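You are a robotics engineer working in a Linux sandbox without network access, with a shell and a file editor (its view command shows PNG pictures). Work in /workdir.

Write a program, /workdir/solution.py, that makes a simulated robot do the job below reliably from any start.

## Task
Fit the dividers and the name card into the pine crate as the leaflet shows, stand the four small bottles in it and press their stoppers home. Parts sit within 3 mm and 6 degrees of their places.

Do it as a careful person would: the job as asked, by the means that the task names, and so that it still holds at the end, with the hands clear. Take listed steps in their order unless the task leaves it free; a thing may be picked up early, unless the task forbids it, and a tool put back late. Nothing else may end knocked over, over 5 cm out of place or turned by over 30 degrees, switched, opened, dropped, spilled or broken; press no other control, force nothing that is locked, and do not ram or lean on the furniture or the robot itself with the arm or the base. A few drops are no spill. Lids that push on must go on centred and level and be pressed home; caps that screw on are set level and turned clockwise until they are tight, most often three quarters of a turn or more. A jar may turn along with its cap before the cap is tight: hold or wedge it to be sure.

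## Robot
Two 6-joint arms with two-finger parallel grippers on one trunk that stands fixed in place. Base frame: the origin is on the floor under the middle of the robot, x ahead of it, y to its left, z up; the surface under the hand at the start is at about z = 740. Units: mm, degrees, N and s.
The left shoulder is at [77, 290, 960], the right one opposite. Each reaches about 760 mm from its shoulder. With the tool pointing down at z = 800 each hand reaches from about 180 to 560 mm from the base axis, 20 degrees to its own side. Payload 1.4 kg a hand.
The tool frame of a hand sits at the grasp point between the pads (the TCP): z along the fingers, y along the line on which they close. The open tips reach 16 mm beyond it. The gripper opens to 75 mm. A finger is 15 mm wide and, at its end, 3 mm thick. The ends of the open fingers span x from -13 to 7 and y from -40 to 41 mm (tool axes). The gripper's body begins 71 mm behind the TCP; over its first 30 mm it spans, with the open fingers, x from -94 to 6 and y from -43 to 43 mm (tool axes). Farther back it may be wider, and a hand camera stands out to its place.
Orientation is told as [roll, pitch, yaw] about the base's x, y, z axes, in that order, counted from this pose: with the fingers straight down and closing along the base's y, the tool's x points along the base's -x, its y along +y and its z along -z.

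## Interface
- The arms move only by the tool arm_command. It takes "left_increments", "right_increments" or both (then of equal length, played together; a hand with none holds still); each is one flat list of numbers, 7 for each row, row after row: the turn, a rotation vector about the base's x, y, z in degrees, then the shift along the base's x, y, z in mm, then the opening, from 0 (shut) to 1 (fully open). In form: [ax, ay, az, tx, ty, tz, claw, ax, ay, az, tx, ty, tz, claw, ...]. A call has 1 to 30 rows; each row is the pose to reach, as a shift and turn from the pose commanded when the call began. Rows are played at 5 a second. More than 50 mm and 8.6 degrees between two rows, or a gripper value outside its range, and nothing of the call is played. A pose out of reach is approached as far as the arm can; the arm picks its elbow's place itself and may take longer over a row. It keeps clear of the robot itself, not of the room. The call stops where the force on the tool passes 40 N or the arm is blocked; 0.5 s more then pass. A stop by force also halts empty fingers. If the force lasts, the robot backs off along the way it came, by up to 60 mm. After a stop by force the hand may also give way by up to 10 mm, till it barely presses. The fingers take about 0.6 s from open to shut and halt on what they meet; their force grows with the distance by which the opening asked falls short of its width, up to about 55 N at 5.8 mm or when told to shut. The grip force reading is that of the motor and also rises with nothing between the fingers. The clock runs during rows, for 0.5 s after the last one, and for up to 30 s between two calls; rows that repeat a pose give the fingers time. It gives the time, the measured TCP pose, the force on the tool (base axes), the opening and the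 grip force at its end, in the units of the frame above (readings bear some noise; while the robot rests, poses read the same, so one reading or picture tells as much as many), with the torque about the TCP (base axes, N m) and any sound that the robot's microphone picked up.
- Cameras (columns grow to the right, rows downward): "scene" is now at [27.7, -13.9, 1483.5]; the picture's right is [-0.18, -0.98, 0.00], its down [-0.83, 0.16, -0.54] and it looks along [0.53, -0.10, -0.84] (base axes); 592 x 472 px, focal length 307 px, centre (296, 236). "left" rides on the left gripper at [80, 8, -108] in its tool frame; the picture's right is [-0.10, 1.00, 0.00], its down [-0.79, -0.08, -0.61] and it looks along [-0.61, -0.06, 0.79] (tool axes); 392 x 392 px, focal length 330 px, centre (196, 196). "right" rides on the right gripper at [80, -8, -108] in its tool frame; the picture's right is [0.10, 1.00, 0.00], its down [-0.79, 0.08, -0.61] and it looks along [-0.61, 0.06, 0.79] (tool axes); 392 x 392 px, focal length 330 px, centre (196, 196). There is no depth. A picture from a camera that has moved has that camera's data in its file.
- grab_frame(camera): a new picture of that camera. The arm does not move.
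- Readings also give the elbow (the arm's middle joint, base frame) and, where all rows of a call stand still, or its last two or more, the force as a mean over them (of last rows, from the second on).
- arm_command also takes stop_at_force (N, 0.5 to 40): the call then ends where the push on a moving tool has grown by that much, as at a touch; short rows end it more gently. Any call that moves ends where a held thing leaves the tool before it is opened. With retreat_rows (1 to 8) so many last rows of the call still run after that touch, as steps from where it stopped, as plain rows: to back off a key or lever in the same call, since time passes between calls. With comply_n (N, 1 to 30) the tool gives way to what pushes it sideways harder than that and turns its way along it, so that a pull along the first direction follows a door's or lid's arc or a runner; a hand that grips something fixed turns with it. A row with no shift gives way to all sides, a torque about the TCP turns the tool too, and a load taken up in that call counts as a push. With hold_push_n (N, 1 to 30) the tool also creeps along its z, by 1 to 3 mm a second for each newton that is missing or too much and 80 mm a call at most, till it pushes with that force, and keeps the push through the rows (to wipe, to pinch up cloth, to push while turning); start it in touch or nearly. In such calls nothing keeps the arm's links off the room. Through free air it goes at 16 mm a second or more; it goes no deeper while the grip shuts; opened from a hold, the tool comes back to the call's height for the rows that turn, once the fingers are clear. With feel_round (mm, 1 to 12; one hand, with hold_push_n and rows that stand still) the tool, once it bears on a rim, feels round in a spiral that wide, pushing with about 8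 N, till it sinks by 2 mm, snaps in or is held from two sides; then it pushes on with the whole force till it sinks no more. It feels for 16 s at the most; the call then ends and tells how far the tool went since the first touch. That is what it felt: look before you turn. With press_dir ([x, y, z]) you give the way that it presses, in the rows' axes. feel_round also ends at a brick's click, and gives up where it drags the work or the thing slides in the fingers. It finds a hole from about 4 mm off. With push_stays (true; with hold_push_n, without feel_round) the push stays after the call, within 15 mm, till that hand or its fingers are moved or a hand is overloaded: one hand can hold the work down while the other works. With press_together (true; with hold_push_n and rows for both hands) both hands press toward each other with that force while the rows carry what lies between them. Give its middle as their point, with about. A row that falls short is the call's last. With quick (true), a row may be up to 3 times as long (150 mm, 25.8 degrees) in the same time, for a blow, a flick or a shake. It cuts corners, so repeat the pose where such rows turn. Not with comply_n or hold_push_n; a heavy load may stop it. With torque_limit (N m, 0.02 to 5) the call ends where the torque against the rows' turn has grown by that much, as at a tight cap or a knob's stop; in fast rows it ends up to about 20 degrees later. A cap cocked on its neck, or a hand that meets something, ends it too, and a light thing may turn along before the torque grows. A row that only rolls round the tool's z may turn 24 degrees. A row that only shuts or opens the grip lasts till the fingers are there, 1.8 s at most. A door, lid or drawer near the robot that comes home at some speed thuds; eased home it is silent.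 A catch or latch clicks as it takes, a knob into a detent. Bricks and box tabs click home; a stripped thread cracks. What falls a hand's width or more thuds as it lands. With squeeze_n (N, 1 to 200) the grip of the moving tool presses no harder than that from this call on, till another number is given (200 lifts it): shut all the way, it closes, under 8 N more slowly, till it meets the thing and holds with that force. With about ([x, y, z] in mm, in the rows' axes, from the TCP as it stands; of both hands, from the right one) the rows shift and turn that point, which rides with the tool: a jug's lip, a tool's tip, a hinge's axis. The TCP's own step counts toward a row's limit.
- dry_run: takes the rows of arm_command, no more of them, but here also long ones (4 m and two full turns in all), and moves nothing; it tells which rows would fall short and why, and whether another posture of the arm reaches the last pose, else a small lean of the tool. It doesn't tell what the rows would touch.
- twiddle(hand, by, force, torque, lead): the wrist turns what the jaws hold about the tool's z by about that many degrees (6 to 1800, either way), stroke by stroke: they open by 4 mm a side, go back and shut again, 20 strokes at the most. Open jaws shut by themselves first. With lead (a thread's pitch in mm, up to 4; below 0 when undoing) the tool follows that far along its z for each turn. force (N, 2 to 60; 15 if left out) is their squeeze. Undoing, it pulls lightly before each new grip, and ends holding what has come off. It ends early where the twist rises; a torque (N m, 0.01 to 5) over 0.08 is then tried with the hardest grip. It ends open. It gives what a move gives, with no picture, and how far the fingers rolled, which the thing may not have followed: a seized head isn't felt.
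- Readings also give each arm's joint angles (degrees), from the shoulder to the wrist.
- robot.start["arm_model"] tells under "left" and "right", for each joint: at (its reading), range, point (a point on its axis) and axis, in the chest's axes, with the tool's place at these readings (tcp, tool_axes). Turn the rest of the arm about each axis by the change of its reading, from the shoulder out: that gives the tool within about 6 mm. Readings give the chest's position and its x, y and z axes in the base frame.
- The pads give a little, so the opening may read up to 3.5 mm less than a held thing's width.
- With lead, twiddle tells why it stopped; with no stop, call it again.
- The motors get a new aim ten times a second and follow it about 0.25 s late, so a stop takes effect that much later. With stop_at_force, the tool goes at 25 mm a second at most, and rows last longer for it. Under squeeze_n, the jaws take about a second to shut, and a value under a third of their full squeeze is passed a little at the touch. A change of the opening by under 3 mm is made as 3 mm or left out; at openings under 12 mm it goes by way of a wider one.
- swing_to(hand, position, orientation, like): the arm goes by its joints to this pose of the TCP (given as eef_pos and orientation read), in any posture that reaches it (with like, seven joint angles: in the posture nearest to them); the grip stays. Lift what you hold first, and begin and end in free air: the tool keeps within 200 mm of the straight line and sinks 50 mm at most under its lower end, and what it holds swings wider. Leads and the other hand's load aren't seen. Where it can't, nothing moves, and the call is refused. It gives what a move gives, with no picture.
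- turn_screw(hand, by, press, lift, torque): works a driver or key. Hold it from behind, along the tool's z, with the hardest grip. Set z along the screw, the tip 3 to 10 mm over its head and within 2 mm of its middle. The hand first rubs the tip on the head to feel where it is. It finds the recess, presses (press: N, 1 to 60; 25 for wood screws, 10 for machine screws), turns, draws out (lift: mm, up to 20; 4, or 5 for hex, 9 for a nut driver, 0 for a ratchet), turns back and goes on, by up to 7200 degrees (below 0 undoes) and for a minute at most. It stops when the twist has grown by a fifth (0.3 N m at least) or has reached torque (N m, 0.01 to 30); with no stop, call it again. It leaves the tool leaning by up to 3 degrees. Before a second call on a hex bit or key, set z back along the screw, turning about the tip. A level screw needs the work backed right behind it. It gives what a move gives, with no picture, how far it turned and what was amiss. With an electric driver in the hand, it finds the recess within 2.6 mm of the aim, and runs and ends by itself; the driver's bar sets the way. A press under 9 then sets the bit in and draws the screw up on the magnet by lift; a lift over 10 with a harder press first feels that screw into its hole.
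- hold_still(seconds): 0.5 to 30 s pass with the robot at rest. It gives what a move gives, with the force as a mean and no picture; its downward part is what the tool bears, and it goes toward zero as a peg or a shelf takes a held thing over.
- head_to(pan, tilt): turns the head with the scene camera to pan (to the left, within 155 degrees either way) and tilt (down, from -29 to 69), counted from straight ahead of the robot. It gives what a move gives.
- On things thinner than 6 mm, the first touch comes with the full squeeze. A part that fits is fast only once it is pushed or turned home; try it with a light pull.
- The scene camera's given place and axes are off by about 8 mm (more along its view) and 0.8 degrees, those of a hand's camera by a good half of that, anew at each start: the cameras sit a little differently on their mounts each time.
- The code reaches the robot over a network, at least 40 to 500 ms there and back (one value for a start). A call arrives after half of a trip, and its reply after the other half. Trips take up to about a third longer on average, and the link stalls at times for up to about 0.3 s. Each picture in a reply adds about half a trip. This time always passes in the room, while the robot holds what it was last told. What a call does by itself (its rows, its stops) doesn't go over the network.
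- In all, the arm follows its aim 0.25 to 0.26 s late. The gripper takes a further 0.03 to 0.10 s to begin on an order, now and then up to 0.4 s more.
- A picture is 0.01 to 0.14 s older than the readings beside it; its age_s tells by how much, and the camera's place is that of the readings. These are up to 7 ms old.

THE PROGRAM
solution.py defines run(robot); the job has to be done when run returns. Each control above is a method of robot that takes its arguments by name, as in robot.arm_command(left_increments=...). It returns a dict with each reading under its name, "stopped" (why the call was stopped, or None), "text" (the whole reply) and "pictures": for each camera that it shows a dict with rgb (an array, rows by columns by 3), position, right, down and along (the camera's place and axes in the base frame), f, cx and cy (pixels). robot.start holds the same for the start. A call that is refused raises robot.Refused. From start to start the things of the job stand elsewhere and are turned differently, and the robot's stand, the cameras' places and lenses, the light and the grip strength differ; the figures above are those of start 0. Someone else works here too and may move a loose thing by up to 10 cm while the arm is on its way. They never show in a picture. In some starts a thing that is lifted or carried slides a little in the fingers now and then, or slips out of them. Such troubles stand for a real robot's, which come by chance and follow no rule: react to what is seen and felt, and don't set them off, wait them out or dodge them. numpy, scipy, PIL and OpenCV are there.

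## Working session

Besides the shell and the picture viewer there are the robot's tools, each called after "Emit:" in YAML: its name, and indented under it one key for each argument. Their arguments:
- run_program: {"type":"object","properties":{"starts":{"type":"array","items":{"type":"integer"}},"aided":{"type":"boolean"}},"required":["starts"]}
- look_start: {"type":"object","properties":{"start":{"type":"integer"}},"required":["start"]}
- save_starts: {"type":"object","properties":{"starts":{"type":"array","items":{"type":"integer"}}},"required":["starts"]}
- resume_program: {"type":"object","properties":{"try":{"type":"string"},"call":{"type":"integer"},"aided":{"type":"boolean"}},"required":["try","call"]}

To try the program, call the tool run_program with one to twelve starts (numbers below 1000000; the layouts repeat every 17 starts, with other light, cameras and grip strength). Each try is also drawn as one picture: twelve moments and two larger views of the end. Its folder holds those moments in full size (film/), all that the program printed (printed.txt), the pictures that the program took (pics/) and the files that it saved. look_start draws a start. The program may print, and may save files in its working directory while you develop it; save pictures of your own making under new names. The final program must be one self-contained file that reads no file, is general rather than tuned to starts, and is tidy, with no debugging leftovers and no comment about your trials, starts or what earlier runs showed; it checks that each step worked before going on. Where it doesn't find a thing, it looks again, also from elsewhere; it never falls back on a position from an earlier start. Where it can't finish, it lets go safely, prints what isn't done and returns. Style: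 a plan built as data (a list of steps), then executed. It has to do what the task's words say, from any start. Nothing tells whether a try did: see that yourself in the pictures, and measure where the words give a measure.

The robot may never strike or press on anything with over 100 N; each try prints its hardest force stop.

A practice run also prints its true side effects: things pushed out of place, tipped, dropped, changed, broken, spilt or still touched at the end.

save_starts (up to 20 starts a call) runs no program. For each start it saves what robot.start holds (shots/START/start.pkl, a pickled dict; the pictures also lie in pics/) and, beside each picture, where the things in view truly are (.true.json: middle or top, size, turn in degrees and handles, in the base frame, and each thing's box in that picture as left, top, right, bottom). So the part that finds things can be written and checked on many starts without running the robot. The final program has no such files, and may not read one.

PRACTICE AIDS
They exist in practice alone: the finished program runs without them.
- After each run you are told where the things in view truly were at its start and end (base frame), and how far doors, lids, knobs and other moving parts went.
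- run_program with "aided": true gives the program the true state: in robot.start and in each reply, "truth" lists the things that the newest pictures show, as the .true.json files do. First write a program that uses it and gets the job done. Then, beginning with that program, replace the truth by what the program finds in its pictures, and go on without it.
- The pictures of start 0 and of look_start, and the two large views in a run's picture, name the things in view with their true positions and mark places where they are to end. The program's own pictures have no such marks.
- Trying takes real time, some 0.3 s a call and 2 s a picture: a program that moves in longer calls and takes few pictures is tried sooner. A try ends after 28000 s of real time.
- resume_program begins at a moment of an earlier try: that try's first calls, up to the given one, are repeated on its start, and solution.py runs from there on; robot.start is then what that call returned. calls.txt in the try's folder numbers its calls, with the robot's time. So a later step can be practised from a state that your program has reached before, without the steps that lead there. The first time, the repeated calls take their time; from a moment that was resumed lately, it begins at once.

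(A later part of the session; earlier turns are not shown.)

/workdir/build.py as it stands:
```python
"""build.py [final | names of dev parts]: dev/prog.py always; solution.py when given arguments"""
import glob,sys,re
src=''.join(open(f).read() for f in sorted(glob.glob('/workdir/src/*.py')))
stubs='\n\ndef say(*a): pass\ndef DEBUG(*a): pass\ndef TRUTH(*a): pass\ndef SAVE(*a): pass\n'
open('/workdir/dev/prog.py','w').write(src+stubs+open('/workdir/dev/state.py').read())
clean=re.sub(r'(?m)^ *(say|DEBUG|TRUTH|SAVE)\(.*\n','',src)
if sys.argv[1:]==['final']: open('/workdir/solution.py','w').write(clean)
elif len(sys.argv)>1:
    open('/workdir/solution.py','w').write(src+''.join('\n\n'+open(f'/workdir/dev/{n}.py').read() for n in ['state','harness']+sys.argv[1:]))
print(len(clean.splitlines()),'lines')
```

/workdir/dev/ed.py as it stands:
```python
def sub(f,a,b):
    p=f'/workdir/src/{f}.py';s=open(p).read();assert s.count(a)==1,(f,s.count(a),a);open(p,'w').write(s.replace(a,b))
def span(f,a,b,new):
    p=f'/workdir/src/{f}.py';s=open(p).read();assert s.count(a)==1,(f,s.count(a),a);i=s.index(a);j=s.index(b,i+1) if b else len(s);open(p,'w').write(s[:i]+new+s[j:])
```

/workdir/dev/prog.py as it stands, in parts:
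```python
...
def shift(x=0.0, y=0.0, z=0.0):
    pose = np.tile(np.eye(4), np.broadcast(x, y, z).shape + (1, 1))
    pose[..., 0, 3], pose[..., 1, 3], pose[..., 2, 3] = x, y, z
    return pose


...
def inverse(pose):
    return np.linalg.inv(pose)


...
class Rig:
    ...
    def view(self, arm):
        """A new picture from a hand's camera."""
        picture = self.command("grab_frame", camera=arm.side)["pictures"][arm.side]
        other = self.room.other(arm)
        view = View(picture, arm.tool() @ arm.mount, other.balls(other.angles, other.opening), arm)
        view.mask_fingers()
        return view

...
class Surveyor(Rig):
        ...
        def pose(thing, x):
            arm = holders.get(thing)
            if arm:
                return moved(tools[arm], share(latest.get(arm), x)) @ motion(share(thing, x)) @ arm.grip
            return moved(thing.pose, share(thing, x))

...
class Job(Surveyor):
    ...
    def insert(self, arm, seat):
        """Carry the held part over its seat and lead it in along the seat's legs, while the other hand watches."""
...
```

View /workdir/v/a.png

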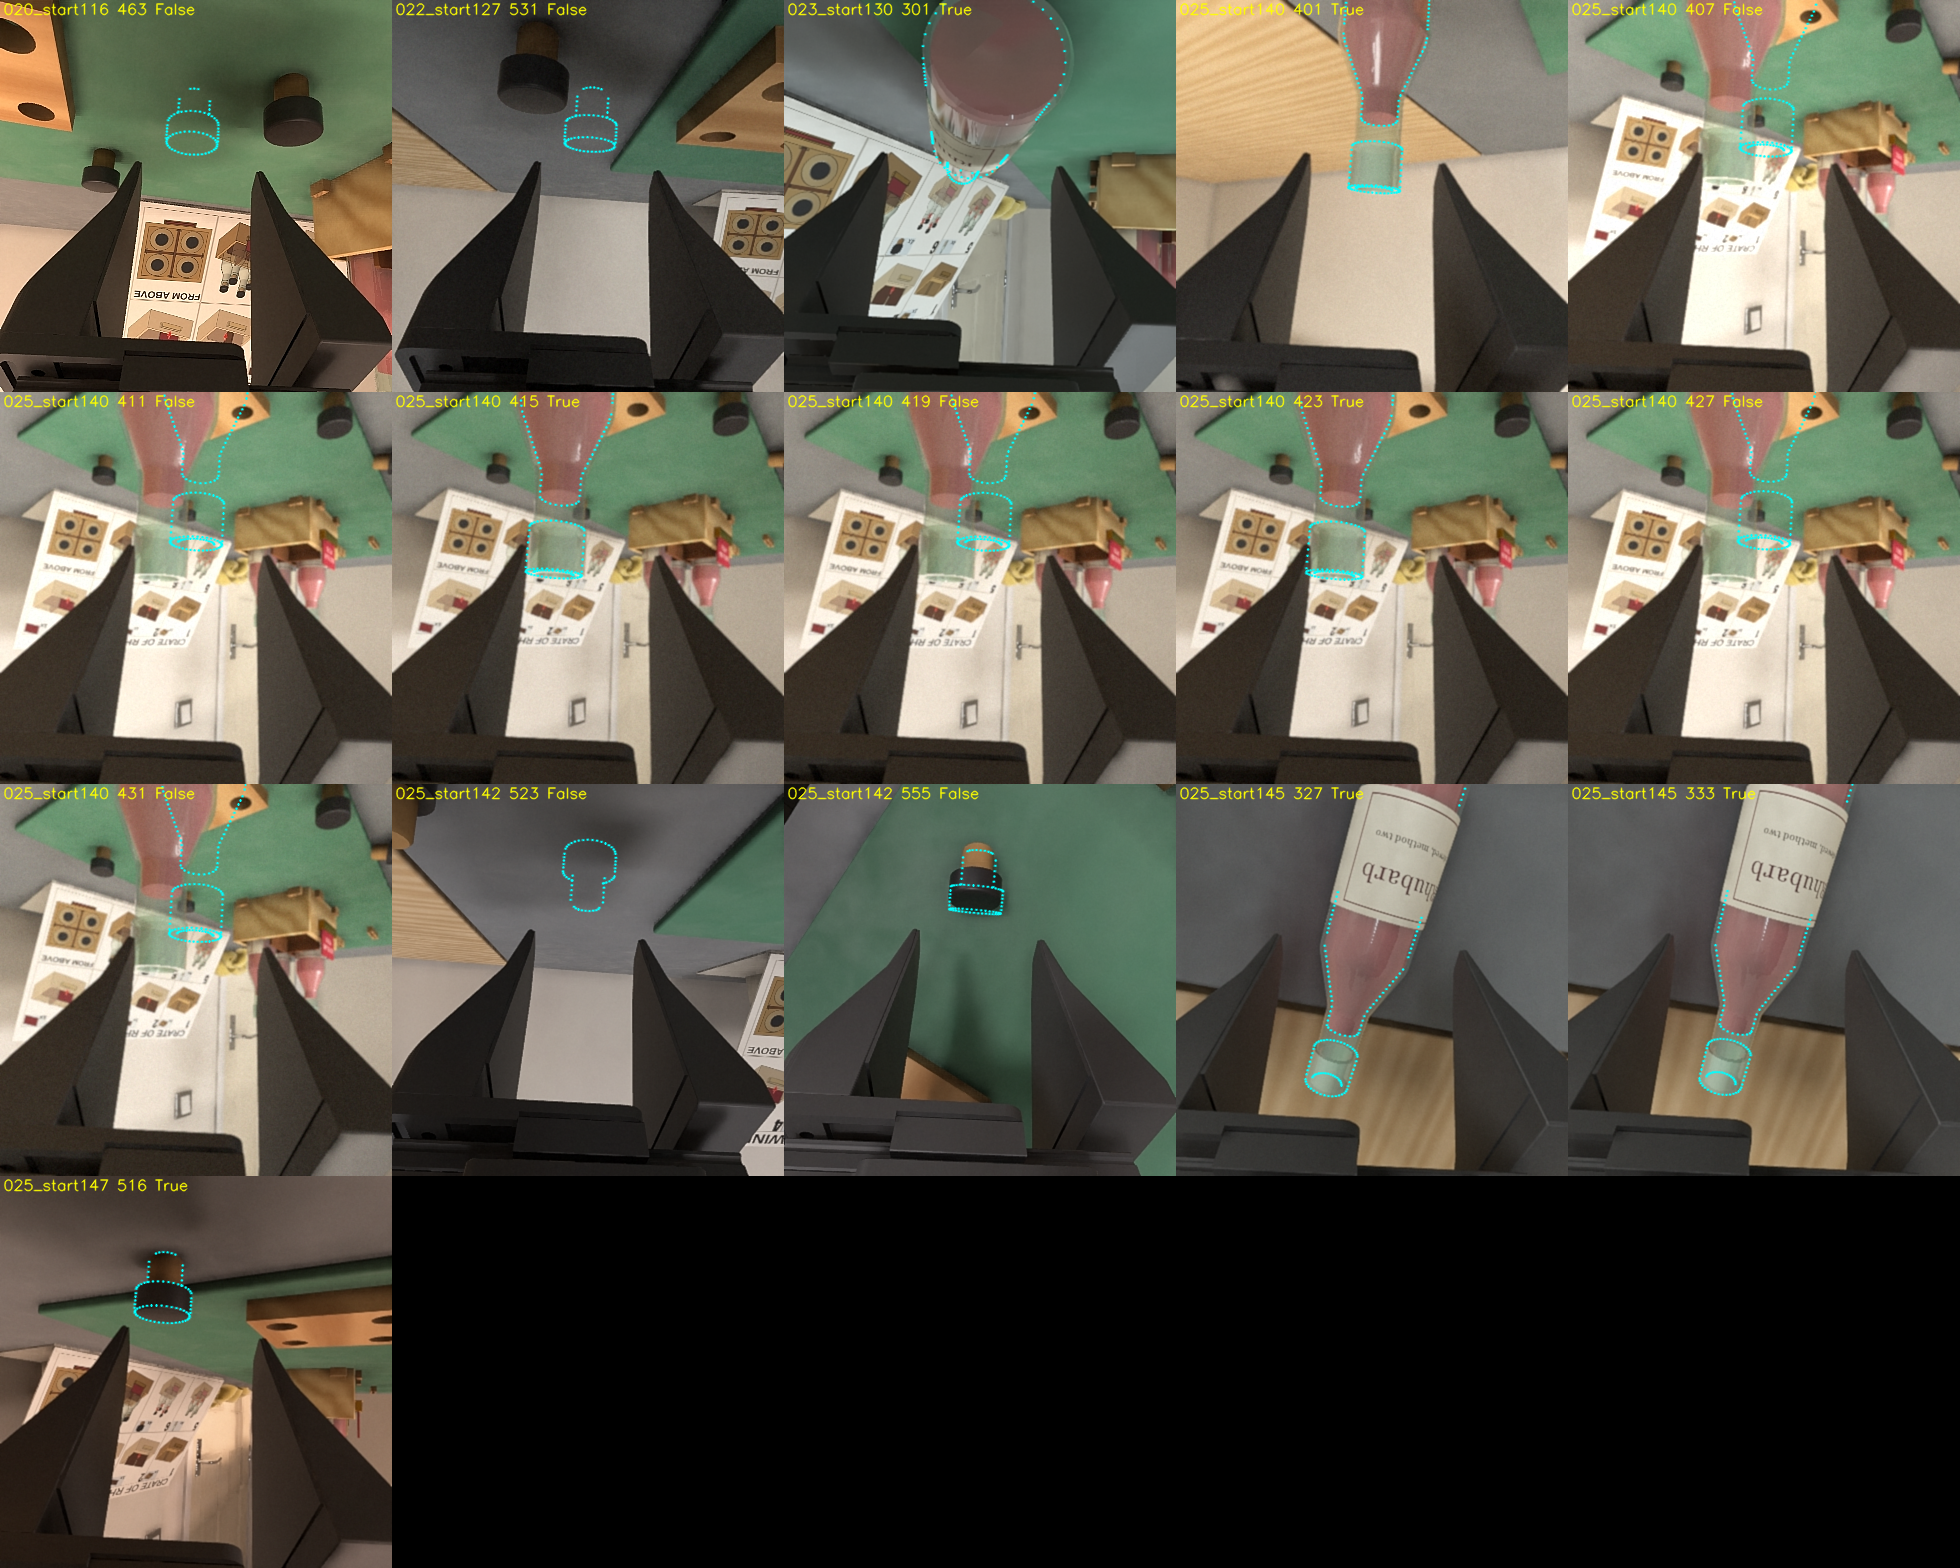

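```bash
cd /workdir; wc -l src/*; grep -n "def find_nearby" -A32 src/*.py; grep -n "def cast_about" -A30 src/d_vision.py; cat dev/t70.py
```

```text
   159 src/a_geometry.py
   168 src/b_shapes.py
   167 src/c_arm.py
   218 src/d_vision.py
   164 src/e1_room.py
   183 src/e2_finding.py
   150 src/f_rig.py
   131 src/g_grasps.py
   259 src/h_survey.py
   535 src/i_job.py
    93 src/j_plan.py
  2227 total
src/i_job.py:224:    def find_nearby(self, thing, view, play):
src/i_job.py-225-        """Look for a part a little farther round its place. Tells whether it was found."""
src/i_job.py-226-        frame = shift(*thing.middle)
src/i_job.py-227-        guesses = [shift(*view.pose[:3, :2] @ step) @ inverse(frame) @ thing.pose
src/i_job.py-228-                   for step in itertools.product(range(-24, 25, 12), repeat=2)]
src/i_job.py-229-        pose = cast_about([view], thing.shape, frame, guesses, play, self.room.solids([thing]))
src/i_job.py-230-        thing.pose = thing.pose if pose is None else frame @ pose
src/i_job.py-231-        return pose is not None
src/i_job.py-232-
src/i_job.py-233-    def abandon(self, arm, thing):
src/i_job.py-234-        """Take the hand well away from a part that it could not get; only then is the part's place forgotten."""
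src/i_job.py-235-        thing.doubt, arm.claim = 4, []
src/i_job.py-236-        self.retire(arm)
src/i_job.py-237-        if not thing.seat:
src/i_job.py-238-            self.forget(thing)
src/i_job.py-239-
src/i_job.py-240-    def check_grip(self, arm):
src/i_job.py-241-        """Make sure that the hand has its part, and see how it holds it."""
src/i_job.py-242-        if emptied(arm):
src/i_job.py-243-            raise Trouble(f"the {arm.held.name} slipped out")
src/i_job.py-244-        self.gauge([self.view(arm)], {arm.held: GRIP_PLAY}, 6, by_crate=False)
src/i_job.py-245-        TRUTH(self, arm.held)
src/i_job.py-246-
src/i_job.py-247-    def forget(self, thing):
src/i_job.py-248-        """Give up a part that is not at its place. Bottles and stoppers are searched for; a plate may be in its rack."""
src/i_job.py-249-        self.lost.append(thing.middle)
src/i_job.py-250-        thing.seat, thing.pose = None, thing.origin
src/i_job.py-251-        if thing.shape in NAMES:
src/i_job.py-252-            self.room.things.remove(thing)
src/i_job.py-253-
src/i_job.py-254-    def insert(self, arm, seat):
src/i_job.py-255-        """Carry the held part over its seat and lead it in along the seat's legs, while the other hand watches."""
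src/i_job.py-256-        thing, host, observer = arm.held, self.host(seat), self.room.other(arm)
207:def cast_about(views, shape, frame, guesses, spread, screens):
208-    """Fit a shape from many guesses at its pose in a frame. Gives the one that shows best, or None if none shows."""
209-    def attempt(guess):
210-        def term(view):
211-            return Term(view, shape, lambda x: (view.pose, frame @ motion(x) @ guess), screens)
212-
213-        result = fit(list(map(term, views)), spread, 8)
214-        return np.dot(result.count, np.greater(result.support, 0.6)), motion(result.x) @ guess
215-
216-    count, pose = max(map(attempt, guesses), key=lambda entry: entry[0])
217-    say('cast', count, difference(pose, guesses[len(guesses) // 2]))
218-    return pose if count > 30 else None
from ev import *
prog.SAVE=prog.DEBUG=prog.TRUTH=lambda *a:None
ims=[]
for run in sorted(os.path.basename(r) for r in glob.glob('/workdir/runs/02[0-5]_*')):
  L=open(f'/workdir/runs/{run}/say.txt').read().splitlines()
  for i,l in enumerate(L):
    if 'not where it was seen' not in l: continue
    g=next(k for k in L[i::-1] if 'gauge' in k);n=int(g.split()[0][1:])
    job,views,subj,reach,by,steady=state(run,f'{n:03d}_gauge');th=list(subj)[0]
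    if len(views)>1 or by: continue
    msgs=[];prog.say=lambda *a:msgs.append(a);p0=th.pose;t=time.time()
    ok=job.find_nearby(th,views[0],subj[th]) and job.gauge(views,subj,4,by_crate=False)
    w=weigh_stopper(views[0],views[0].arm.tint,th.pose,2,job.room.solids([th])).score if th.shape is STOPPER else 0
    print(run,n,th.name,ok,msgs[0][1],msgs[-1][6] if ok else '',difference(th.pose,p0).round(1),round(w,2),round(time.time()-t,1))
    im=image(views[0],1);mark(im,views[0],th.shape,th.pose);ims.append(label(im,f'{run} {n} {ok}'))
show(ims,5,'a')
```

```bash
cd /workdir; cat src/i_job.py
```

```text
# ------------------------------------------------------------------------ handling parts

Seat = namedtuple("Seat", "name shape pose legs")  # pose: in the crate's frame
Leg = namedtuple("Leg", "action point")  # a stage of the way in; point: the part's offset from its seat
# How far (three turns, three shifts) a part may be from where it is thought to be
STANDING_PLAY, RACK_PLAY, LYING_PLAY = (0.7, 0.7, 0.1, 8, 8, 4), (0.7, 2, 1.5, 5, 5, 3), (3, 3, 8, 8, 8, 4)
GRIP_PLAY, SEATED_PLAY = (1.5, 3, 1.5, 3, 0.8, 3), (1, 1, 0.7, 2, 2, 2.5)
FLOOR_PLAY, HOST_PLAY = (0.2, 0.2, 0.1, 2.5, 2.5, 0.2), (0.2, 0.2, 0.1, 0.5, 0.5, 0.2)
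TOLERANCE, LEAN_TOLERANCE = 2.6, 5.0  # what the job allows, less the error of measuring
FINE = (1.5, 1.5, 1.5, 1.8, 1.8, 2.0, 2.0, 2.2)  # how near its place a bottle is to be, try by try, before the job goes on
CAUGHT = 4.3  # a part that stays this far above where it was sent rests on something
FEELING = [(0, 0), (0, 1.2), (0, -1.2), (1.2, 0), (-1.2, 0)]  # sideways offsets tried in turn at an edge
PRESSING = (12, 19, 24, 28, 33)  # rising forces on a stopper
TIP, TIP_GAP = (5, 0, 16), 13.0  # the edge of the fingers that presses, and how far apart they are then


def corners_of(shape):
    """The points of a part that lead the way into its seat."""
    half = shape.solids[0].half
    return np.array([(0, 0, 0)] if shape.solids[0].round else [(0, -half[1], 0), (0, half[1], 0)])


def emptied(arm):
    """Whether the fingers have lost what they held."""
    return arm.opening < 0.3 * arm.held.grasp.grip.width


class Job(Surveyor):
    """Takes the parts and brings them to their seats."""

    def __init__(self, robot):
        super().__init__(robot)
        self.scouted = self.unchanged = False  # the crate's surroundings were searched; nothing was touched since the review

    def occupant(self, seat):
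        return next((thing for thing in self.room.things if thing.seat == seat.name), None)

    def host(self, seat):
        """What the seat belongs to: for a stopper the bottle, else the crate."""
        if seat.shape is not STOPPER:
            return self.crate
        return min(self.all_of(BOTTLE), key=lambda thing: norm(place_of(thing.pose) - place_of(self.crate.pose @ seat.pose)))

    def place(self, seat):
        return self.host(seat).pose @ (shift(z=BOTTLE_HEIGHT - CORK_LENGTH) if seat.shape is STOPPER else seat.pose)

    def offset(self, seat):
        """The way from the seat's part to where it should be."""
        return apply(self.place(seat), [(0, 0, seat.shape.height / 2)])[0] - self.occupant(seat).middle

    def fitted(self, seat):
        """Whether the seat's part was seen to sit right. A bottle is left alone while its stopper is loose."""
        thing = self.occupant(seat)
        if not thing or thing.doubt:
            return False
        if seat.shape is STOPPER:
            return thing.snapped or norm(self.offset(seat)) < 2 * TOLERANCE
        if any(s.seat and not s.snapped and norm((s.middle - thing.middle)[:2]) < 20 for s in self.all_of(STOPPER)):
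            return True
        return norm(self.offset(seat)) < TOLERANCE and lean_of(inverse(self.place(seat)) @ thing.pose) < LEAN_TOLERANCE

    def pressed(self, seat):
        return bool(self.occupant(seat)) and self.occupant(seat).snapped

    def reviewed(self, *_):
        return self.unchanged

    def cleared(self):
        return all(self.parked(arm) and not arm.held for arm in self.arms)

    def cramped(self):
        """The loose stoppers that would be hard to get at beside a crate full of bottles."""
        near = [stopper for stopper in self.loose(STOPPER) if norm(stopper.middle - place_of(self.crate.pose)) < 150]
        self.room.things.append(Thing("bottles", FOUR_BOTTLES, self.crate.pose))
        cramped = [stopper for stopper in near if rate_grips(self.room, stopper, stopper.pose, LIFT, True)[0].max() < AT_EASE + 6]
        self.room.things.pop()
        return cramped

    def stoppers_at_hand(self):
        too_late = any(bottle.seat for bottle in self.all_of(BOTTLE))
        return too_late or (self.scouted or len(self.all_of(STOPPER)) == 4) and not self.cramped()

    def free_stoppers(self):
        """Move those stoppers aside that stand too near the crate."""
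        if len(self.all_of(STOPPER)) < 4:
            self.search(STOPPER, within=160)
        self.scouted = False
        for stopper in self.cramped():
            grasp = plan_relay(self.room, stopper, None)
            if np.isfinite(grasp.score):
                say('plan', 'stopper', stopper.middle.round(), 0, grasp.arm.side, 'tilt', round(lean_of(grasp.grip.pose @ spin('x', 180))), 0, 'lean', 0, 'score', round(grasp.score), (place_of(grasp.place).round(), 0))
                self.take(stopper, grasp, LIFT)
                self.set_down(grasp.arm, grasp.place)
        self.scouted = True

    def fit_part(self, seat):
        """Bring a part to the seat and measure how it sits. One that seems to sit badly gets a second look first."""
        thing = self.occupant(seat)
        if thing:
            self.inspect(seat, self.arms)
            if thing.doubt:
                self.forget(thing)
                raise Trouble(f"the {thing.name} is not in its seat")
        if not thing or seat.shape is not BOTTLE and not self.fitted(seat):
            arm = self.fetch(seat)
            self.insert(arm, seat)
            self.inspect(seat, [arm] if seat.shape is BOTTLE else [])
        allowance = np.zeros(3)
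        for tries, limit in enumerate(FINE):
            if seat.shape is not BOTTLE or self.occupant(seat).doubt or norm(self.offset(seat)) < limit:
                return
            self.inspect(seat, [self.adjust(seat, self.offset(seat) + allowance)])
            allowance += self.offset(seat) / (tries + 3)

    def fetch(self, seat):
        """Get a part for the seat into a hand, by way of a free spot if need be. Gives that arm."""
        for arm in self.arms:
            if arm.held:
                self.check_grip(arm)
                return arm
        for _ in range(6):
            thing, grasp, direct = self.choose(seat)
            self.take(thing, grasp, seat.legs[0].point[2] + 8 if thing.seat else LIFT)
            self.survey(self.overview(), BOTTLE)
            if direct:
                return grasp.arm
            self.set_down(grasp.arm, grasp.place)
        raise Trouble("no part came within reach")

    def choose(self, seat):
        """The thing to move next for this seat, its grasp, and whether that leads to the seat itself."""
        room, shape = self.room, seat.shape
        if shape is BOTTLE and len(self.all_of(shape)) < 4 or shape is STOPPER and not (self.loose(shape) or self.occupant(seat)):
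            self.search(shape, 4 if shape is BOTTLE else len(self.all_of(shape)) + 1)
        front = place_of(self.crate.pose) - 130 * X
        things = [self.occupant(seat)] if self.occupant(seat) else self.loose(shape)
        options = []
        for thing in sorted(things, key=lambda thing: 10 * lean_of(thing.pose) + norm(place_of(thing.pose) - front)):
            rise = seat.legs[0].point[2] + 10
            source = rate_grips(room, thing, thing.pose, rise if thing.seat else LIFT, not thing.seat)
            target = rate_grips(room, thing, self.place(seat), rise, False)
            grasp = best_grasp(room, thing, source, target, True)
            options.append((grasp.score + 10 + 10 * thing.moves, thing, grasp, True, target))
            if grasp.score > AT_EASE:
                break
        if options and grasp.score <= AT_EASE:
            for _, thing, _, _, target in [option for option in options if shape in NAMES and not option[1].seat]:
                relay = plan_relay(room, thing, target)
                options.append((relay.score, thing, relay, False, None))
            for bottle in self.loose(BOTTLE):
                if shape not in NAMES and norm(bottle.middle - place_of(self.place(seat))) < 190 and not bottle.moves:
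                    relay = plan_relay(room, bottle, None)
                    options.append((min(relay.score, AT_EASE) - norm(bottle.middle - front) / 100, bottle, relay, False, None))
        score, thing, grasp, direct, _ = max(options, key=lambda option: option[0], default=(-np.inf, *[None] * 4))
        if not np.isfinite(score):
            for thing in self.loose(shape):
                self.forget(thing)
            raise Trouble("found no part that could be brought there")
        say('plan', thing.name, thing.middle.round(), round(lean_of(thing.pose)), grasp.arm.side, 'tilt', round(lean_of(grasp.grip.pose @ spin('x', 180))), place_of(inverse(grasp.grip.pose)).round(), 'lean', round(lean_of(grasp.pick)), 'score', round(grasp.score), 'direct' if direct else (place_of(grasp.place).round(), round(lean_of(grasp.place))))
        return thing, grasp, direct

    def take(self, thing, grasp, lift):
        """Close in on the part under the eye of the hand's camera, grip it and lift it."""
        arm, grip = grasp.arm, grasp.grip
        relation = inverse(thing.pose) @ grasp.pick @ inverse(grip.pose)
        arm.nudge = np.eye(4)

        def station(back):
            return within_reach(arm, thing.pose @ relation @ shift(z=-back))

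        self.set_fingers(arm, grip.opening)
        postures, views = arm.solve(np.array([station(STANDOFF), station(0), shift(z=lift) @ station(0)])), []
        self.travel(arm, *postures)
        arm.claim = list(postures)
        for reach, back in ((14, 22), (4, 0)):
            views.append(self.view(arm))
            self.confirm(thing, views, reach)
            self.settle(arm, station(back), within=1.2 + back / 5, shake=1)
        arm.claim = []
        self.set_fingers(arm, 0, rows=8, squeeze=FULL_SQUEEZE if thing.shape in NAMES else LIGHT_SQUEEZE)
        say('closed', arm.opening, 'lag', self.lag(arm), 'off', difference(inverse(arm.tool()) @ thing.pose, inverse(relation)))
        if not 0.3 * grip.width < arm.opening < grip.width + 6:
            self.abandon(arm, thing)
            raise Trouble(f"the fingers missed the {thing.name}")
        thing.grasp, thing.moves, thing.doubt = grasp._replace(pick=thing.pose @ relation @ grip.pose), thing.moves + 1, 1
        thing.origin, self.unchanged = thing.origin if thing.seat else thing.pose, False
        arm.held, arm.grip = thing, grip.pose.copy()
        arm.grip[:3, 3] += (place_of(inverse(arm.tool()) @ thing.pose) - place_of(inverse(relation))) * (1, 0, 1)
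        arm.weight = BOTTLE_WEIGHT * (thing.shape is BOTTLE)
        self.glide(arm, [within_reach(arm, shift(z=lift) @ arm.tool(arm.goal))], pitch=3, shake=1, calm=0.7)
        say('lifted', arm.opening, self.lag(arm))
        if self.lag(arm)[2] < -13:
            self.lower(arm)
            raise Trouble(f"the {thing.name} is stuck")
        self.set_fingers(arm, 0)
        self.check_grip(arm)

    def confirm(self, thing, views, reach):
        """Measure the part that a hand closes in on; give it up if it should show and does not.

        Where a stopper is hidden from that hand's camera, the other hand looks at it.
        """
        arm, screens = views[-1].arm, self.room.solids([thing])
        play = RACK_PLAY if thing.shape not in NAMES else LYING_PLAY if 45 < lean_of(thing.pose) < 135 else STANDING_PLAY
        hidden = thing.shape is STOPPER and bool(Solids(screens).hide(place_of(views[-1].pose), thing.middle[None])[0])
        if hidden:
            self.look_at(self.room.other(arm), landmarks(STOPPER, thing.pose), (200, 330), [thing], elevation=50)
            views = [views[-1], self.view(self.room.other(arm))]
            if not views[-1].shows(thing.middle[None], Solids(screens))[0]:
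                return
        view, found = views[-1], self.gauge(views, {thing: play}, reach, by_crate=hidden)
        if not found and len(views) == 1 and not thing.seat:
            found = self.find_nearby(thing, view, play) and self.gauge(views, {thing: play}, 4, by_crate=False)
        TRUTH(self, thing)
        if found and (thing.shape is not STOPPER or weigh_stopper(view, view.arm.tint, thing.pose, 2, screens).score > 0.35):
            return
        self.abandon(arm, thing)
        if thing.shape is STOPPER:
            self.survey(view, STOPPER)
        raise Trouble(f"the {thing.name} is not where it was seen")

    def find_nearby(self, thing, view, play):
        """Look for a part a little farther round its place. Tells whether it was found."""
        frame = shift(*thing.middle)
        guesses = [shift(*view.pose[:3, :2] @ step) @ inverse(frame) @ thing.pose
                   for step in itertools.product(range(-24, 25, 12), repeat=2)]
        pose = cast_about([view], thing.shape, frame, guesses, play, self.room.solids([thing]))
        thing.pose = thing.pose if pose is None else frame @ pose
        return pose is not None

    def abandon(self, arm, thing):
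        """Take the hand well away from a part that it could not get; only then is the part's place forgotten."""
        thing.doubt, arm.claim = 4, []
        self.retire(arm)
        if not thing.seat:
            self.forget(thing)

    def check_grip(self, arm):
        """Make sure that the hand has its part, and see how it holds it."""
        if emptied(arm):
            raise Trouble(f"the {arm.held.name} slipped out")
        self.gauge([self.view(arm)], {arm.held: GRIP_PLAY}, 6, by_crate=False)
        TRUTH(self, arm.held)

    def forget(self, thing):
        """Give up a part that is not at its place. Bottles and stoppers are searched for; a plate may be in its rack."""
        self.lost.append(thing.middle)
        thing.seat, thing.pose = None, thing.origin
        if thing.shape in NAMES:
            self.room.things.remove(thing)

    def insert(self, arm, seat):
        """Carry the held part over its seat and lead it in along the seat's legs, while the other hand watches."""
        thing, host, observer = arm.held, self.host(seat), self.room.other(arm)
        relation = inverse(host.pose) @ thing.grasp.place
        hover = np.add(seat.legs[0].point, 10 * UP)

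        def goal(point):
            return host.pose @ shift(*point) @ relation

        eyes = []
        for tries_left in (3, 2, 1, 0):
            thing.seat, grip = None, arm.grip
            self.travel(arm, arm.solve(goal(hover) @ inverse(grip)))
            arm.claim = list(arm.solve(goal((0, 0, 0)) @ inverse(grip) @ shift(z=np.array([0, -STANDOFF]))))
            self.watch(observer, seat, arm.tool() @ grip, eyes + [place_of(arm.tool() @ arm.mount)])
            eyes.append(place_of(observer.tool() @ observer.mount))
            thing.seat, self.heard = seat.name, ""
            try:
                self.measure(arm, seat, steady=False)
                if norm(turn_of(arm.grip @ inverse(grip))) > 10:
                    raise Trouble(f"the {thing.name} has swung in the fingers")
                for leg in seat.legs:
                    leg.action(self, arm, seat, functools.partial(goal, leg.point))
                break
            except Trouble as trouble:
                say('RETRY', trouble)
                if emptied(arm):
                    raise
                if arm.stops:
                    self.park(observer)
                rise = place_of(goal(hover))[2] - place_of(arm.tool(arm.goal) @ arm.grip)[2]
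                self.glide(arm, [within_reach(arm, shift(z=max(rise, 0)) @ arm.tool(arm.goal))], pitch=5, shake=1)
                if not tries_left:
                    thing.seat = None
                    raise
        self.release(arm)
        thing.snapped, arm.claim = "snap" in self.heard, []

    def adjust(self, seat, correction):
        """Lift a bottle just off the floor and set it down again, shifted by this much. Gives the arm."""
        thing = self.occupant(seat)
        source = rate_grips(self.room, thing, thing.pose, LIFT, True)
        grasp = best_grasp(self.room, thing, source, source, True)
        if not np.isfinite(grasp.score):
            raise Trouble(f"the {seat.name} is out of reach")
        say('adjust', self.offset(seat), grasp.arm.side, 'tilt', round(lean_of(grasp.grip.pose @ spin('x', 180))))
        arm = grasp.arm
        self.take(thing, grasp, 8)
        tool = shift(*correction[:2]) @ thing.grasp.pick @ inverse(arm.grip)
        self.settle(arm, shift(z=5) @ tool, place_of(arm.grip), within=0.7)
        say('hover', self.lag(arm, place_of(arm.grip)), 'trim', arm.trim)
        self.land(arm, seat, lambda: shift(z=-1) @ tool @ arm.grip)
        self.release(arm)
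        return arm

    def watch(self, arm, seat, pose, eyes):
        """Bring a hand's camera to where it sees the seat and the part at this pose."""
        host = self.host(seat)
        marks = [(0, 0, 191), (0, 0, 170), (0, 0, 140), (0, 0, 110)] * 2 if seat.shape is STOPPER else RIM_POINTS
        points = np.r_[landmarks(seat.shape, pose), apply(host.pose, marks)]
        distances = {BOTTLE: (270, 380), STOPPER: (210, 320)}.get(seat.shape, (220, 330))
        self.look_at(arm, points, distances, [host, self.occupant(seat)], eyes, 25 if seat.shape is STOPPER else 38)

    def look(self, seat):
        """Pictures of a seat from both hands, and for the larger parts from the head too."""
        return [self.view(arm) for arm in self.arms] + ([] if seat.shape is STOPPER else [self.overview()])

    def measure(self, arm, seat, steady):
        """Measure the held part against its seat."""
        subjects = {arm.held: GRIP_PLAY, **({self.host(seat): HOST_PLAY} if seat.shape is STOPPER else {})}
        views = self.look(seat)
        if not self.gauge(views, subjects, 5 if steady else 9, steady=steady):
            if not (self.find_in_hand(arm, [view for view in views if view.arm is not arm]) and self.gauge(views, subjects, 9)):
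                raise Trouble(f"the {arm.held.name} could not be made out")
        TRUTH(self, arm.held)

    def find_in_hand(self, arm, views):
        """Look from the side for a part that has swung or slid far in the fingers. Tells whether it was found."""
        guesses = [spin("y", swing) @ shift(across, 0, along) @ arm.grip
                   for swing, across, along in itertools.product(range(-30, 31, 15), (-9, 0, 9), (9, 0, 18))]
        grip = cast_about(views, arm.held.shape, arm.tool(), guesses, (1, 6, 1, 6, 2, 6), self.room.solids() + self.room.fixtures())
        arm.grip = arm.grip if grip is None else grip
        return grip is not None

    def aim(self, arm, seat, goal):
        """Bring the held part to its goal in free air, correcting by the cameras."""
        pivot, corners = place_of(arm.grip), corners_of(seat.shape)
        for _ in range(4):
            self.settle(arm, goal() @ inverse(arm.grip), pivot)
            self.measure(arm, seat, steady=True)
            off = apply(inverse(goal()) @ arm.tool() @ arm.grip, corners) - corners
            say('aim', off.round(1).tolist(), 'lag', self.lag(arm, pivot), 'trim', arm.trim)
            if norm(off[:, :2]).max() < 1.0:
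                return
            if norm(off[:, :2]).max() > 3.5 and self.lag(arm, pivot)[2] > CAUGHT:
                raise Trouble(f"the {seat.name} came to rest on an edge")

    def pass_edge(self, arm, seat, goal):
        """Lower the held part past an edge. Where it catches, it is raised and tried a little to the side."""
        pivot, raised = place_of(arm.grip), []
        for sideways in FEELING:
            tool = goal() @ shift(*sideways) @ inverse(arm.grip)
            self.glide(arm, [*(step @ tool for step in raised), tool], pitch=2.5, shake=1, calm=0.7, pivot=pivot)
            say('pass', 'lag', self.lag(arm, pivot), sideways)
            if self.lag(arm, pivot)[2] < CAUGHT:
                return
            raised = [shift(z=self.lag(arm, pivot)[2] + 4)]
        raise Trouble(f"the {seat.name} caught on an edge")

    def land(self, arm, seat, goal):
        """Lower the held part until it rests."""
        self.glide(arm, [goal() @ inverse(arm.grip)], pitch=2.5, shake=1, calm=0.7, pivot=place_of(arm.grip))
        say('land', 'lag', self.lag(arm, place_of(arm.grip)))
        if self.lag(arm, place_of(arm.grip))[2] > 2 * CAUGHT:
            raise Trouble(f"the {seat.name} jammed on its way down")

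    def release(self, arm):
        """Let the ground take the weight, open the fingers and back off."""
        thing = arm.held
        if arm.weight:
            arm.weight, arm.trim = 0.0, np.zeros(3)
            self.glide(arm, [arm.tool(arm.goal)], calm=0.5, pivot=place_of(arm.grip))
        say('release', 'lag', self.lag(arm, place_of(arm.grip)))
        thing.pose, thing.doubt, arm.held = arm.tool() @ arm.grip, 1 if thing.seat else 4, None
        if thing.shape is BOTTLE and thing.seat:
            thing.pose = shift(*place_of(thing.pose)[:2], BOARD_Z + FLOOR_Z)
        elif thing.shape in NAMES and not thing.seat:
            thing.pose = at_rest(self.room, thing.shape, thing.pose)
        arm.goal, arm.trim = arm.angles, np.zeros(3)
        self.play(arm, [arm.goal] * 2)
        self.set_fingers(arm, thing.grasp.grip.opening)
        self.glide(arm, [within_reach(arm, arm.tool(arm.goal) @ shift(z=-STANDOFF))], pitch=7, shake=1)

    def inspect(self, seat, movers):
        """Measure how the part sits, after these hands have gone to new viewpoints. Results that agree are averaged."""
        thing = self.occupant(seat)
        subjects = {thing: SEATED_PLAY, self.host(seat): HOST_PLAY} if seat.shape is STOPPER else {thing: SEATED_PLAY}
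        subjects.update({bottle: FLOOR_PLAY for bottle in self.all_of(BOTTLE) if bottle.seat and seat.shape is BOTTLE})
        earlier = {part: part.pose for part in subjects if not part.doubt}
        for mover in movers:
            self.watch(mover, seat, thing.pose, [place_of(arm.tool() @ arm.mount) for arm in self.arms])
        if self.gauge(self.look(seat), subjects, 7):
            thing.doubt = 0
        for part, pose in earlier.items():
            if norm(place_of(part.pose) - place_of(pose)) < 2:
                part.pose = between(pose, part.pose, 2)[0]
        TRUTH(self, *subjects)

    def review(self, seat):
        """Measure the bottles once more, now that their stoppers have been pressed."""
        self.inspect(seat, self.arms)
        self.unchanged = True

    def press(self, seat):
        """Push a stopper down until it snaps home. The finger tips stay apart, so that it cannot tip from under them."""
        thing = self.occupant(seat)
        arm, tool = thing.grasp.arm, thing.grasp.place @ inverse(thing.grasp.grip.pose)
        if norm(difference(arm.tool(), tool @ shift(z=-STANDOFF))) > 25:
            arm, tool = self.come_over(seat)
        spot = apply(thing.pose, [(0, 0, STOPPER_HEIGHT)])[0] + 1.5 * unit(tool[:3, 2] * (1, 1, 0))
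        tool = shift(*(spot - apply(tool, [TIP])[0])) @ tool
        self.set_fingers(arm, TIP_GAP, rows=6)
        self.glide(arm, [shift(z=10) @ tool], shake=1)
        self.settle(arm, shift(z=4) @ tool, TIP, within=1.3)
        self.glide(arm, [shift(z=-1) @ tool], pitch=2, shake=1, calm=0.7, pivot=TIP)
        touch, give = joint_angles(arm.base, arm.aim), yielding(arm, arm.goal, TIP)
        self.heard, force = "", 0.0
        for limit in PRESSING:
            try:
                self.play(arm, touch + np.outer([*np.linspace(force, limit, 6), limit], give))
            finally:
                force, thing.snapped = limit, "snap" in self.heard
            say('press', limit, 'lag', self.lag(arm, TIP), repr(self.heard))
            if thing.snapped:
                break
        self.play(arm, touch + np.outer([*np.linspace(force, 0, 6), 0], give))
        self.back_off(arm)
        if not thing.snapped:
            raise Trouble("the stopper did not snap home")

    def come_over(self, seat):
        """Bring the hand that can bear most steeply on a stopper near it, and measure the stopper. Gives arm and tool pose."""
        thing = self.occupant(seat)
        stances = [grip_at((0, 0, STOPPER_HEIGHT), 0, tilt, TIP[2], 0, TIP_GAP, tilt / 3, True) for tilt in range(20, 61, 5)]
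        scores, poses = rate_grips(self.room, thing, thing.pose, LIFT, False, stances)
        i, k = np.unravel_index(np.argmax(scores), scores.shape)
        if not np.isfinite(scores[i, k]):
            raise Trouble(f"the {seat.name} is out of reach")
        arm, tool = self.arms[i], poses[i, k] @ inverse(stances[k].pose)
        say('plan', 'stopper', 'press', arm.side, 'tilt', round(lean_of(tool @ spin('x', 180))))
        arm.nudge = np.eye(4)
        self.set_fingers(arm, WIDEST)
        self.travel(arm, *arm.solve(np.array([tool @ shift(z=-STANDOFF), tool])))
        thing.doubt, arm.claim = 1, [arm.solve(tool)]
        self.inspect(seat, [self.room.other(arm)])
        arm.claim = []
        if thing.doubt:
            raise Trouble(f"the {seat.name} could not be made out")
        return arm, tool

    def back_off(self, arm):
        """Take the hand away from what is under it: upward, or else backward."""
        tool = arm.tool(arm.goal)
        for way in (UP, unit(UP - tool[:3, 2]), -tool[:3, 2]):
            if joint_room(arm.solve(shift(*45 * way) @ tool)) > 0:
                return self.glide(arm, [shift(*45 * way) @ tool], pitch=6)

    def retire(self, arm):
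        """Get a hand clear of what is near it and park it, if it is empty."""
        if arm.held:
            return
        if self.crate and self.room.clearance(arm, arm.angles, alone=True)[0] < 20:
            if not arm.claw:
                self.set_fingers(arm, min(WIDEST, arm.opening + 20))
            self.back_off(arm)
        self.park(arm)

    def lower(self, arm):
        """Let the held part down until it meets something, and let go of it."""
        pivot = place_of(arm.grip)
        while self.lag(arm, pivot)[2] < 3:
            step = max(3, -self.lag(arm, pivot)[2])
            self.glide(arm, [shift(z=-step) @ arm.tool(arm.goal)], pitch=3, shake=1, calm=0.7, pivot=pivot)
            say('down', 'lag', self.lag(arm, pivot))
        self.release(arm)

    def set_down(self, arm, pose):
        """Put the held part down at this pose."""
        arm.nudge, arm.held.seat = np.eye(4), None
        self.travel(arm, arm.solve(shift(z=LIFT) @ pose @ inverse(arm.grip)))
        self.check_grip(arm)
        self.settle(arm, shift(z=6) @ pose @ inverse(arm.grip), place_of(arm.grip), within=2.5, shake=1)
        self.lower(arm)

    def put_away(self, arm):
        """Set the held part down where it came from, or at a free spot."""
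        thing, row = arm.held, self.arms.index(arm)
        rests = [thing.origin] * (thing.shape in NAMES) + [shift(*spot) for spot in free_spots(self.room, thing, 8)]
        scores, poses = max((rate_grips(self.room, thing, rest, LIFT, False, [thing.grasp.grip]) for rest in rests),
                            key=lambda rated: rated[0][row, 0])
        if not np.isfinite(scores[row, 0]):
            raise Trouble(f"no place to put the {thing.name} down")
        self.set_down(arm, poses[row, 0])

    def recover(self):
        """Bring the empty hands into the clear, put down what is held, and look at the table anew. A plate stays in the hand."""
        for arm in self.arms:
            thing, arm.claim = arm.held, []
            if thing and emptied(arm):
                thing.pose = thing.grasp.place if thing.seat else arm.tool() @ arm.grip
                arm.held, arm.weight = None, 0.0
                if not thing.seat:
                    self.forget(thing)
        self.clear()
        for arm in self.arms:
            if arm.held and arm.held.seat:
                self.lower(arm)
            elif arm.held and arm.held.shape in NAMES:
                self.put_away(arm)
        self.clear()
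        if self.crate:
            self.survey(self.overview(), BOTTLE, STOPPER)
            for bottle, seat in itertools.product(self.loose(BOTTLE), BOTTLE_SEATS):
                if not self.occupant(seat) and lean_of(bottle.pose) < 15 and norm((bottle.middle - place_of(self.place(seat)))[:2]) < 15:
                    bottle.seat, bottle.pose = seat.name, self.place(seat)

    def let_go(self):
        """Empty the hands: at a free spot, or else right where they are."""
        for arm in self.arms:
            if arm.held:
                with contextlib.suppress(Trouble):
                    self.put_away(arm)
            if arm.held:
                self.lower(arm)

    def clear(self):
        """Park the empty hands, first the one that was hindered less. If one cannot get out, the other makes room."""
        first, second = sorted(self.arms, key=lambda arm: arm.stops)
        with contextlib.suppress(Trouble):
            self.retire(first)
        self.retire(second)
        self.retire(first)
```

```bash
cd /workdir; cat > /tmp/e.py <<'EOF'
import sys; sys.path.insert(0,'/workdir/dev')
from ed import *
sub('i_job','''        guesses = [shift(*view.pose[:3, :2] @ step) @ inverse(frame) @ thing.pose
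                   for step in itertools.product(range(-24, 25, 12), repeat=2)]''','''        guesses = [shift(*view.pose[:3, :3] @ step) @ inverse(frame) @ thing.pose
                   for step in itertools.product(range(-24, 25, 8), range(-24, 25, 8), (-14, 0, 14))]''')
EOF
python3 /tmp/e.py; python3 build.py; cd dev; OMP_NUM_THREADS=1 python3 t70.py
```

```text
2196 lines
020_start116 463 stopper False 0  [ 0. -0. -0.  0.  0.  0.] -0.5 1.5
022_start127 531 stopper False 0  [-0. -0. -0.  0.  0.  0.] -0.32 1.5
023_start130 301 bottle True 57 [0.61] [-2.2  1.1  1.7 -6.1  1.3 -1.9] 0 1.8
025_start140 401 bottle True 107 [0.74] [ 0.7 -0.2 -0.   7.9  0.7 21.8] 0 1.7
025_start140 407 bottle True 87 [0.77] [ -0.8  -0.3   0.    6.1 -25.8  20.8] 0 1.8
025_start140 411 bottle True 90 [0.76] [ -0.4  -0.3  -0.    6.  -22.4  21.4] 0 1.8
025_start140 415 bottle True 100 [0.85] [ -0.6  -0.2   0.    5.5 -23.2  21.4] 0 1.8
025_start140 419 bottle True 101 [0.84] [ -0.5  -0.3   0.    6.  -22.7  21.7] 0 1.8
025_start140 423 bottle True 99 [0.82] [ -0.6  -0.3   0.    5.9 -22.6  21.5] 0 1.8
025_start140 427 bottle True 92 [0.77] [ -0.4  -0.3  -0.    5.6 -21.6  22.2] 0 1.8
025_start140 431 bottle True 90 [0.81] [ -0.3  -0.4  -0.    6.2 -22.4  21.3] 0 1.8
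025_start142 523 stopper False 0  [ 0. -0.  0.  0.  0.  0.] -0.65 1.4
025_start142 555 stopper False 0  [ 0.  0. -0.  0.  0.  0.] 0.06 1.5
025_start145 327 bottle True 80 [0.63] [  0.    0.1 -11.4  18.6   1.3   1. ] 0 1.8
025_start145 333 bottle True 82 [0.66] [  0.5   0.1 -10.   14.9   0.6   2.6] 0 1.8
025_start147 516 stopper True 64 [0.77] [ 0.4 -0.8  0.  16.  -4.1  3.9] 0.64 1.5
```

```bash
cd /workdir/dev; (OMP_NUM_THREADS=1 timeout 500 python3 mock.py 0 3 5 7 > /tmp/m1.txt 2>&1 &) ; OMP_NUM_THREADS=1 timeout 500 python3 mock.py 1 4 9 12 > /tmp/m2.txt 2>&1; sleep 20; tail -n 20 /tmp/m1.txt /tmp/m2.txt | cut -c1-220; ls /workdir/runs/025_start139/st | head -20; ls /workdir/runs/025_start140/st | grep step | tr '\n' ' '; cat /workdir/dev/resume.txt; cat /workdir/build.py
```

```text
==> /tmp/m1.txt <==
The crate is complete.
0 lo l20:35 10 | bo r25:40>[ 495. -200.] | sh l30:29 9 | na l0:27 9 | bo l45:38 10 8 | bo r45:39 9 9 | bo r45:37 9 8 | bo r35:39 8 8 | st l30:32 9 | st r40:31 9 | st r35:30 10 | st r30:32 10 7 8 || 416 calls 757 32
The crate is complete.
3 lo l0:39 10 | sh l10:34 9 | na l0:27 9 | bo l35:40 9 9 | bo l30:39 9 7 | bo l55:36 9 8 | bo r40:34 8 8 | st r50:24 10 | st l25:33 10 | st l25:32 8 | st r35:28 10 7 8 || 395 calls 727 32
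The crate is complete.
5 lo l0:39 10 | sh l20:32 9 | na l0:27 9 | bo l25:41 9 9 | bo l35:39 9 7 | bo l60:35 9 9 | bo r35:36 8 8 | st l25:33 10 | st l30:32 10 | st l25:33 10 | st r25:32 10 7 8 || 396 calls 742 30
The crate is complete.
7 lo l10:37 10 | sh l20:31 8 | na l0:27 9 | bo l30:39 10 9 | bo r50:38 9 9 | bo l55:37 9 8 | bo r40:38 8 8 | st l25:33 10 | st l30:32 10 | st r45:30 10 | st r45:19 10 7 8 || 392 calls 713 29

==> /tmp/m2.txt <==
The crate is complete.
1 lo l40:29 10 | bo r25:41>[ 425. -215.] | sh l45:12 tw[6.  0.3 2.6] 9 | na l20:25 9 | bo r60:38 10 8 | bo r50:38 9 9 | bo r50:38 8 7 | bo r40:39 8 8 | st l40:29 10 | st l45:30 10 | st r40:25 10 | st r35:31 10 7 8 || 414
The crate is complete.
4 lo l0:39 10 | sh l20:31 9 | na l10:24 9 | bo l30:41 10 9 | bo r60:38 9 8 | bo l55:38 9 8 | bo r45:36 8 8 | st l25:33 10 | st l40:31 10 | st r50:29 10 | st r90^90:22>[448. -17.]93 | st l50^90:22 10 7 8 || 416 calls 777 
The crate is complete.
9 lo l0:39 10 | sh l10:29 9 | na l0:27 9 | st r20:14>[ 415. -170.] 10 9 | bo l40:38 9 9 | bo r35:39 9 9 | bo r35:35 8 7 | bo r65^90:16>[ 520. -305.] | bo r25:39 8 8 | st l25:33 9 | st r30:32 10 | st r30:32 10 | st r25:31
The crate is complete.
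12 lo l0:39 10 | sh l30:30 9 | na l0:27 9 | bo l40:40 10 9 | bo l40:38 9 6 | bo l45:39 9 8 | bo r45:36 8 8 | st l25:32 10 | st l25:32 10 | st r50:23 10 | st r40:31 10 7 8 || 393 calls 727 29
000_step.pkl
005_survey.pkl
026_step.pkl
029_gauge.pkl
031_gauge.pkl
036_gauge.pkl
037_survey.pkl
043_gauge.pkl
047_gauge.pkl
054_gauge.pkl
054_step.pkl
059_gauge.pkl
062_gauge.pkl
064_gauge.pkl
070_gauge.pkl
071_survey.pkl
075_gauge.pkl
078_gauge.pkl
083_gauge.pkl
090_gauge.pkl
000_step.pkl 028_step.pkl 089_step.pkl 132_step.pkl 201_step.pkl 206_step.pkl 215_step.pkl 257_step.pkl 330_step.pkl 398_step.pkl 402_step.pkl 408_step.pkl 412_step.pkl 416_step.pkl 420_step.pkl 424_step.pkl 428_step.pkl """build.py [final | names of dev parts]: dev/prog.py always; solution.py when given arguments"""
import glob,sys,re
src=''.join(open(f).read() for f in sorted(glob.glob('/workdir/src/*.py')))
stubs='\n\ndef say(*a): pass\ndef DEBUG(*a): pass\ndef TRUTH(*a): pass\ndef SAVE(*a): pass\n'
open('/workdir/dev/prog.py','w').write(src+stubs+open('/workdir/dev/state.py').read())
clean=re.sub(r'(?m)^ *(say|DEBUG|TRUTH|SAVE)\(.*\n','',src)
if sys.argv[1:]==['final']: open('/workdir/solution.py','w').write(clean)
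elif len(sys.argv)>1:
    open('/workdir/solution.py','w').write(src+''.join('\n\n'+open(f'/workdir/dev/{n}.py').read() for n in ['state','harness']+sys.argv[1:]))
print(len(clean.splitlines()),'lines')
```

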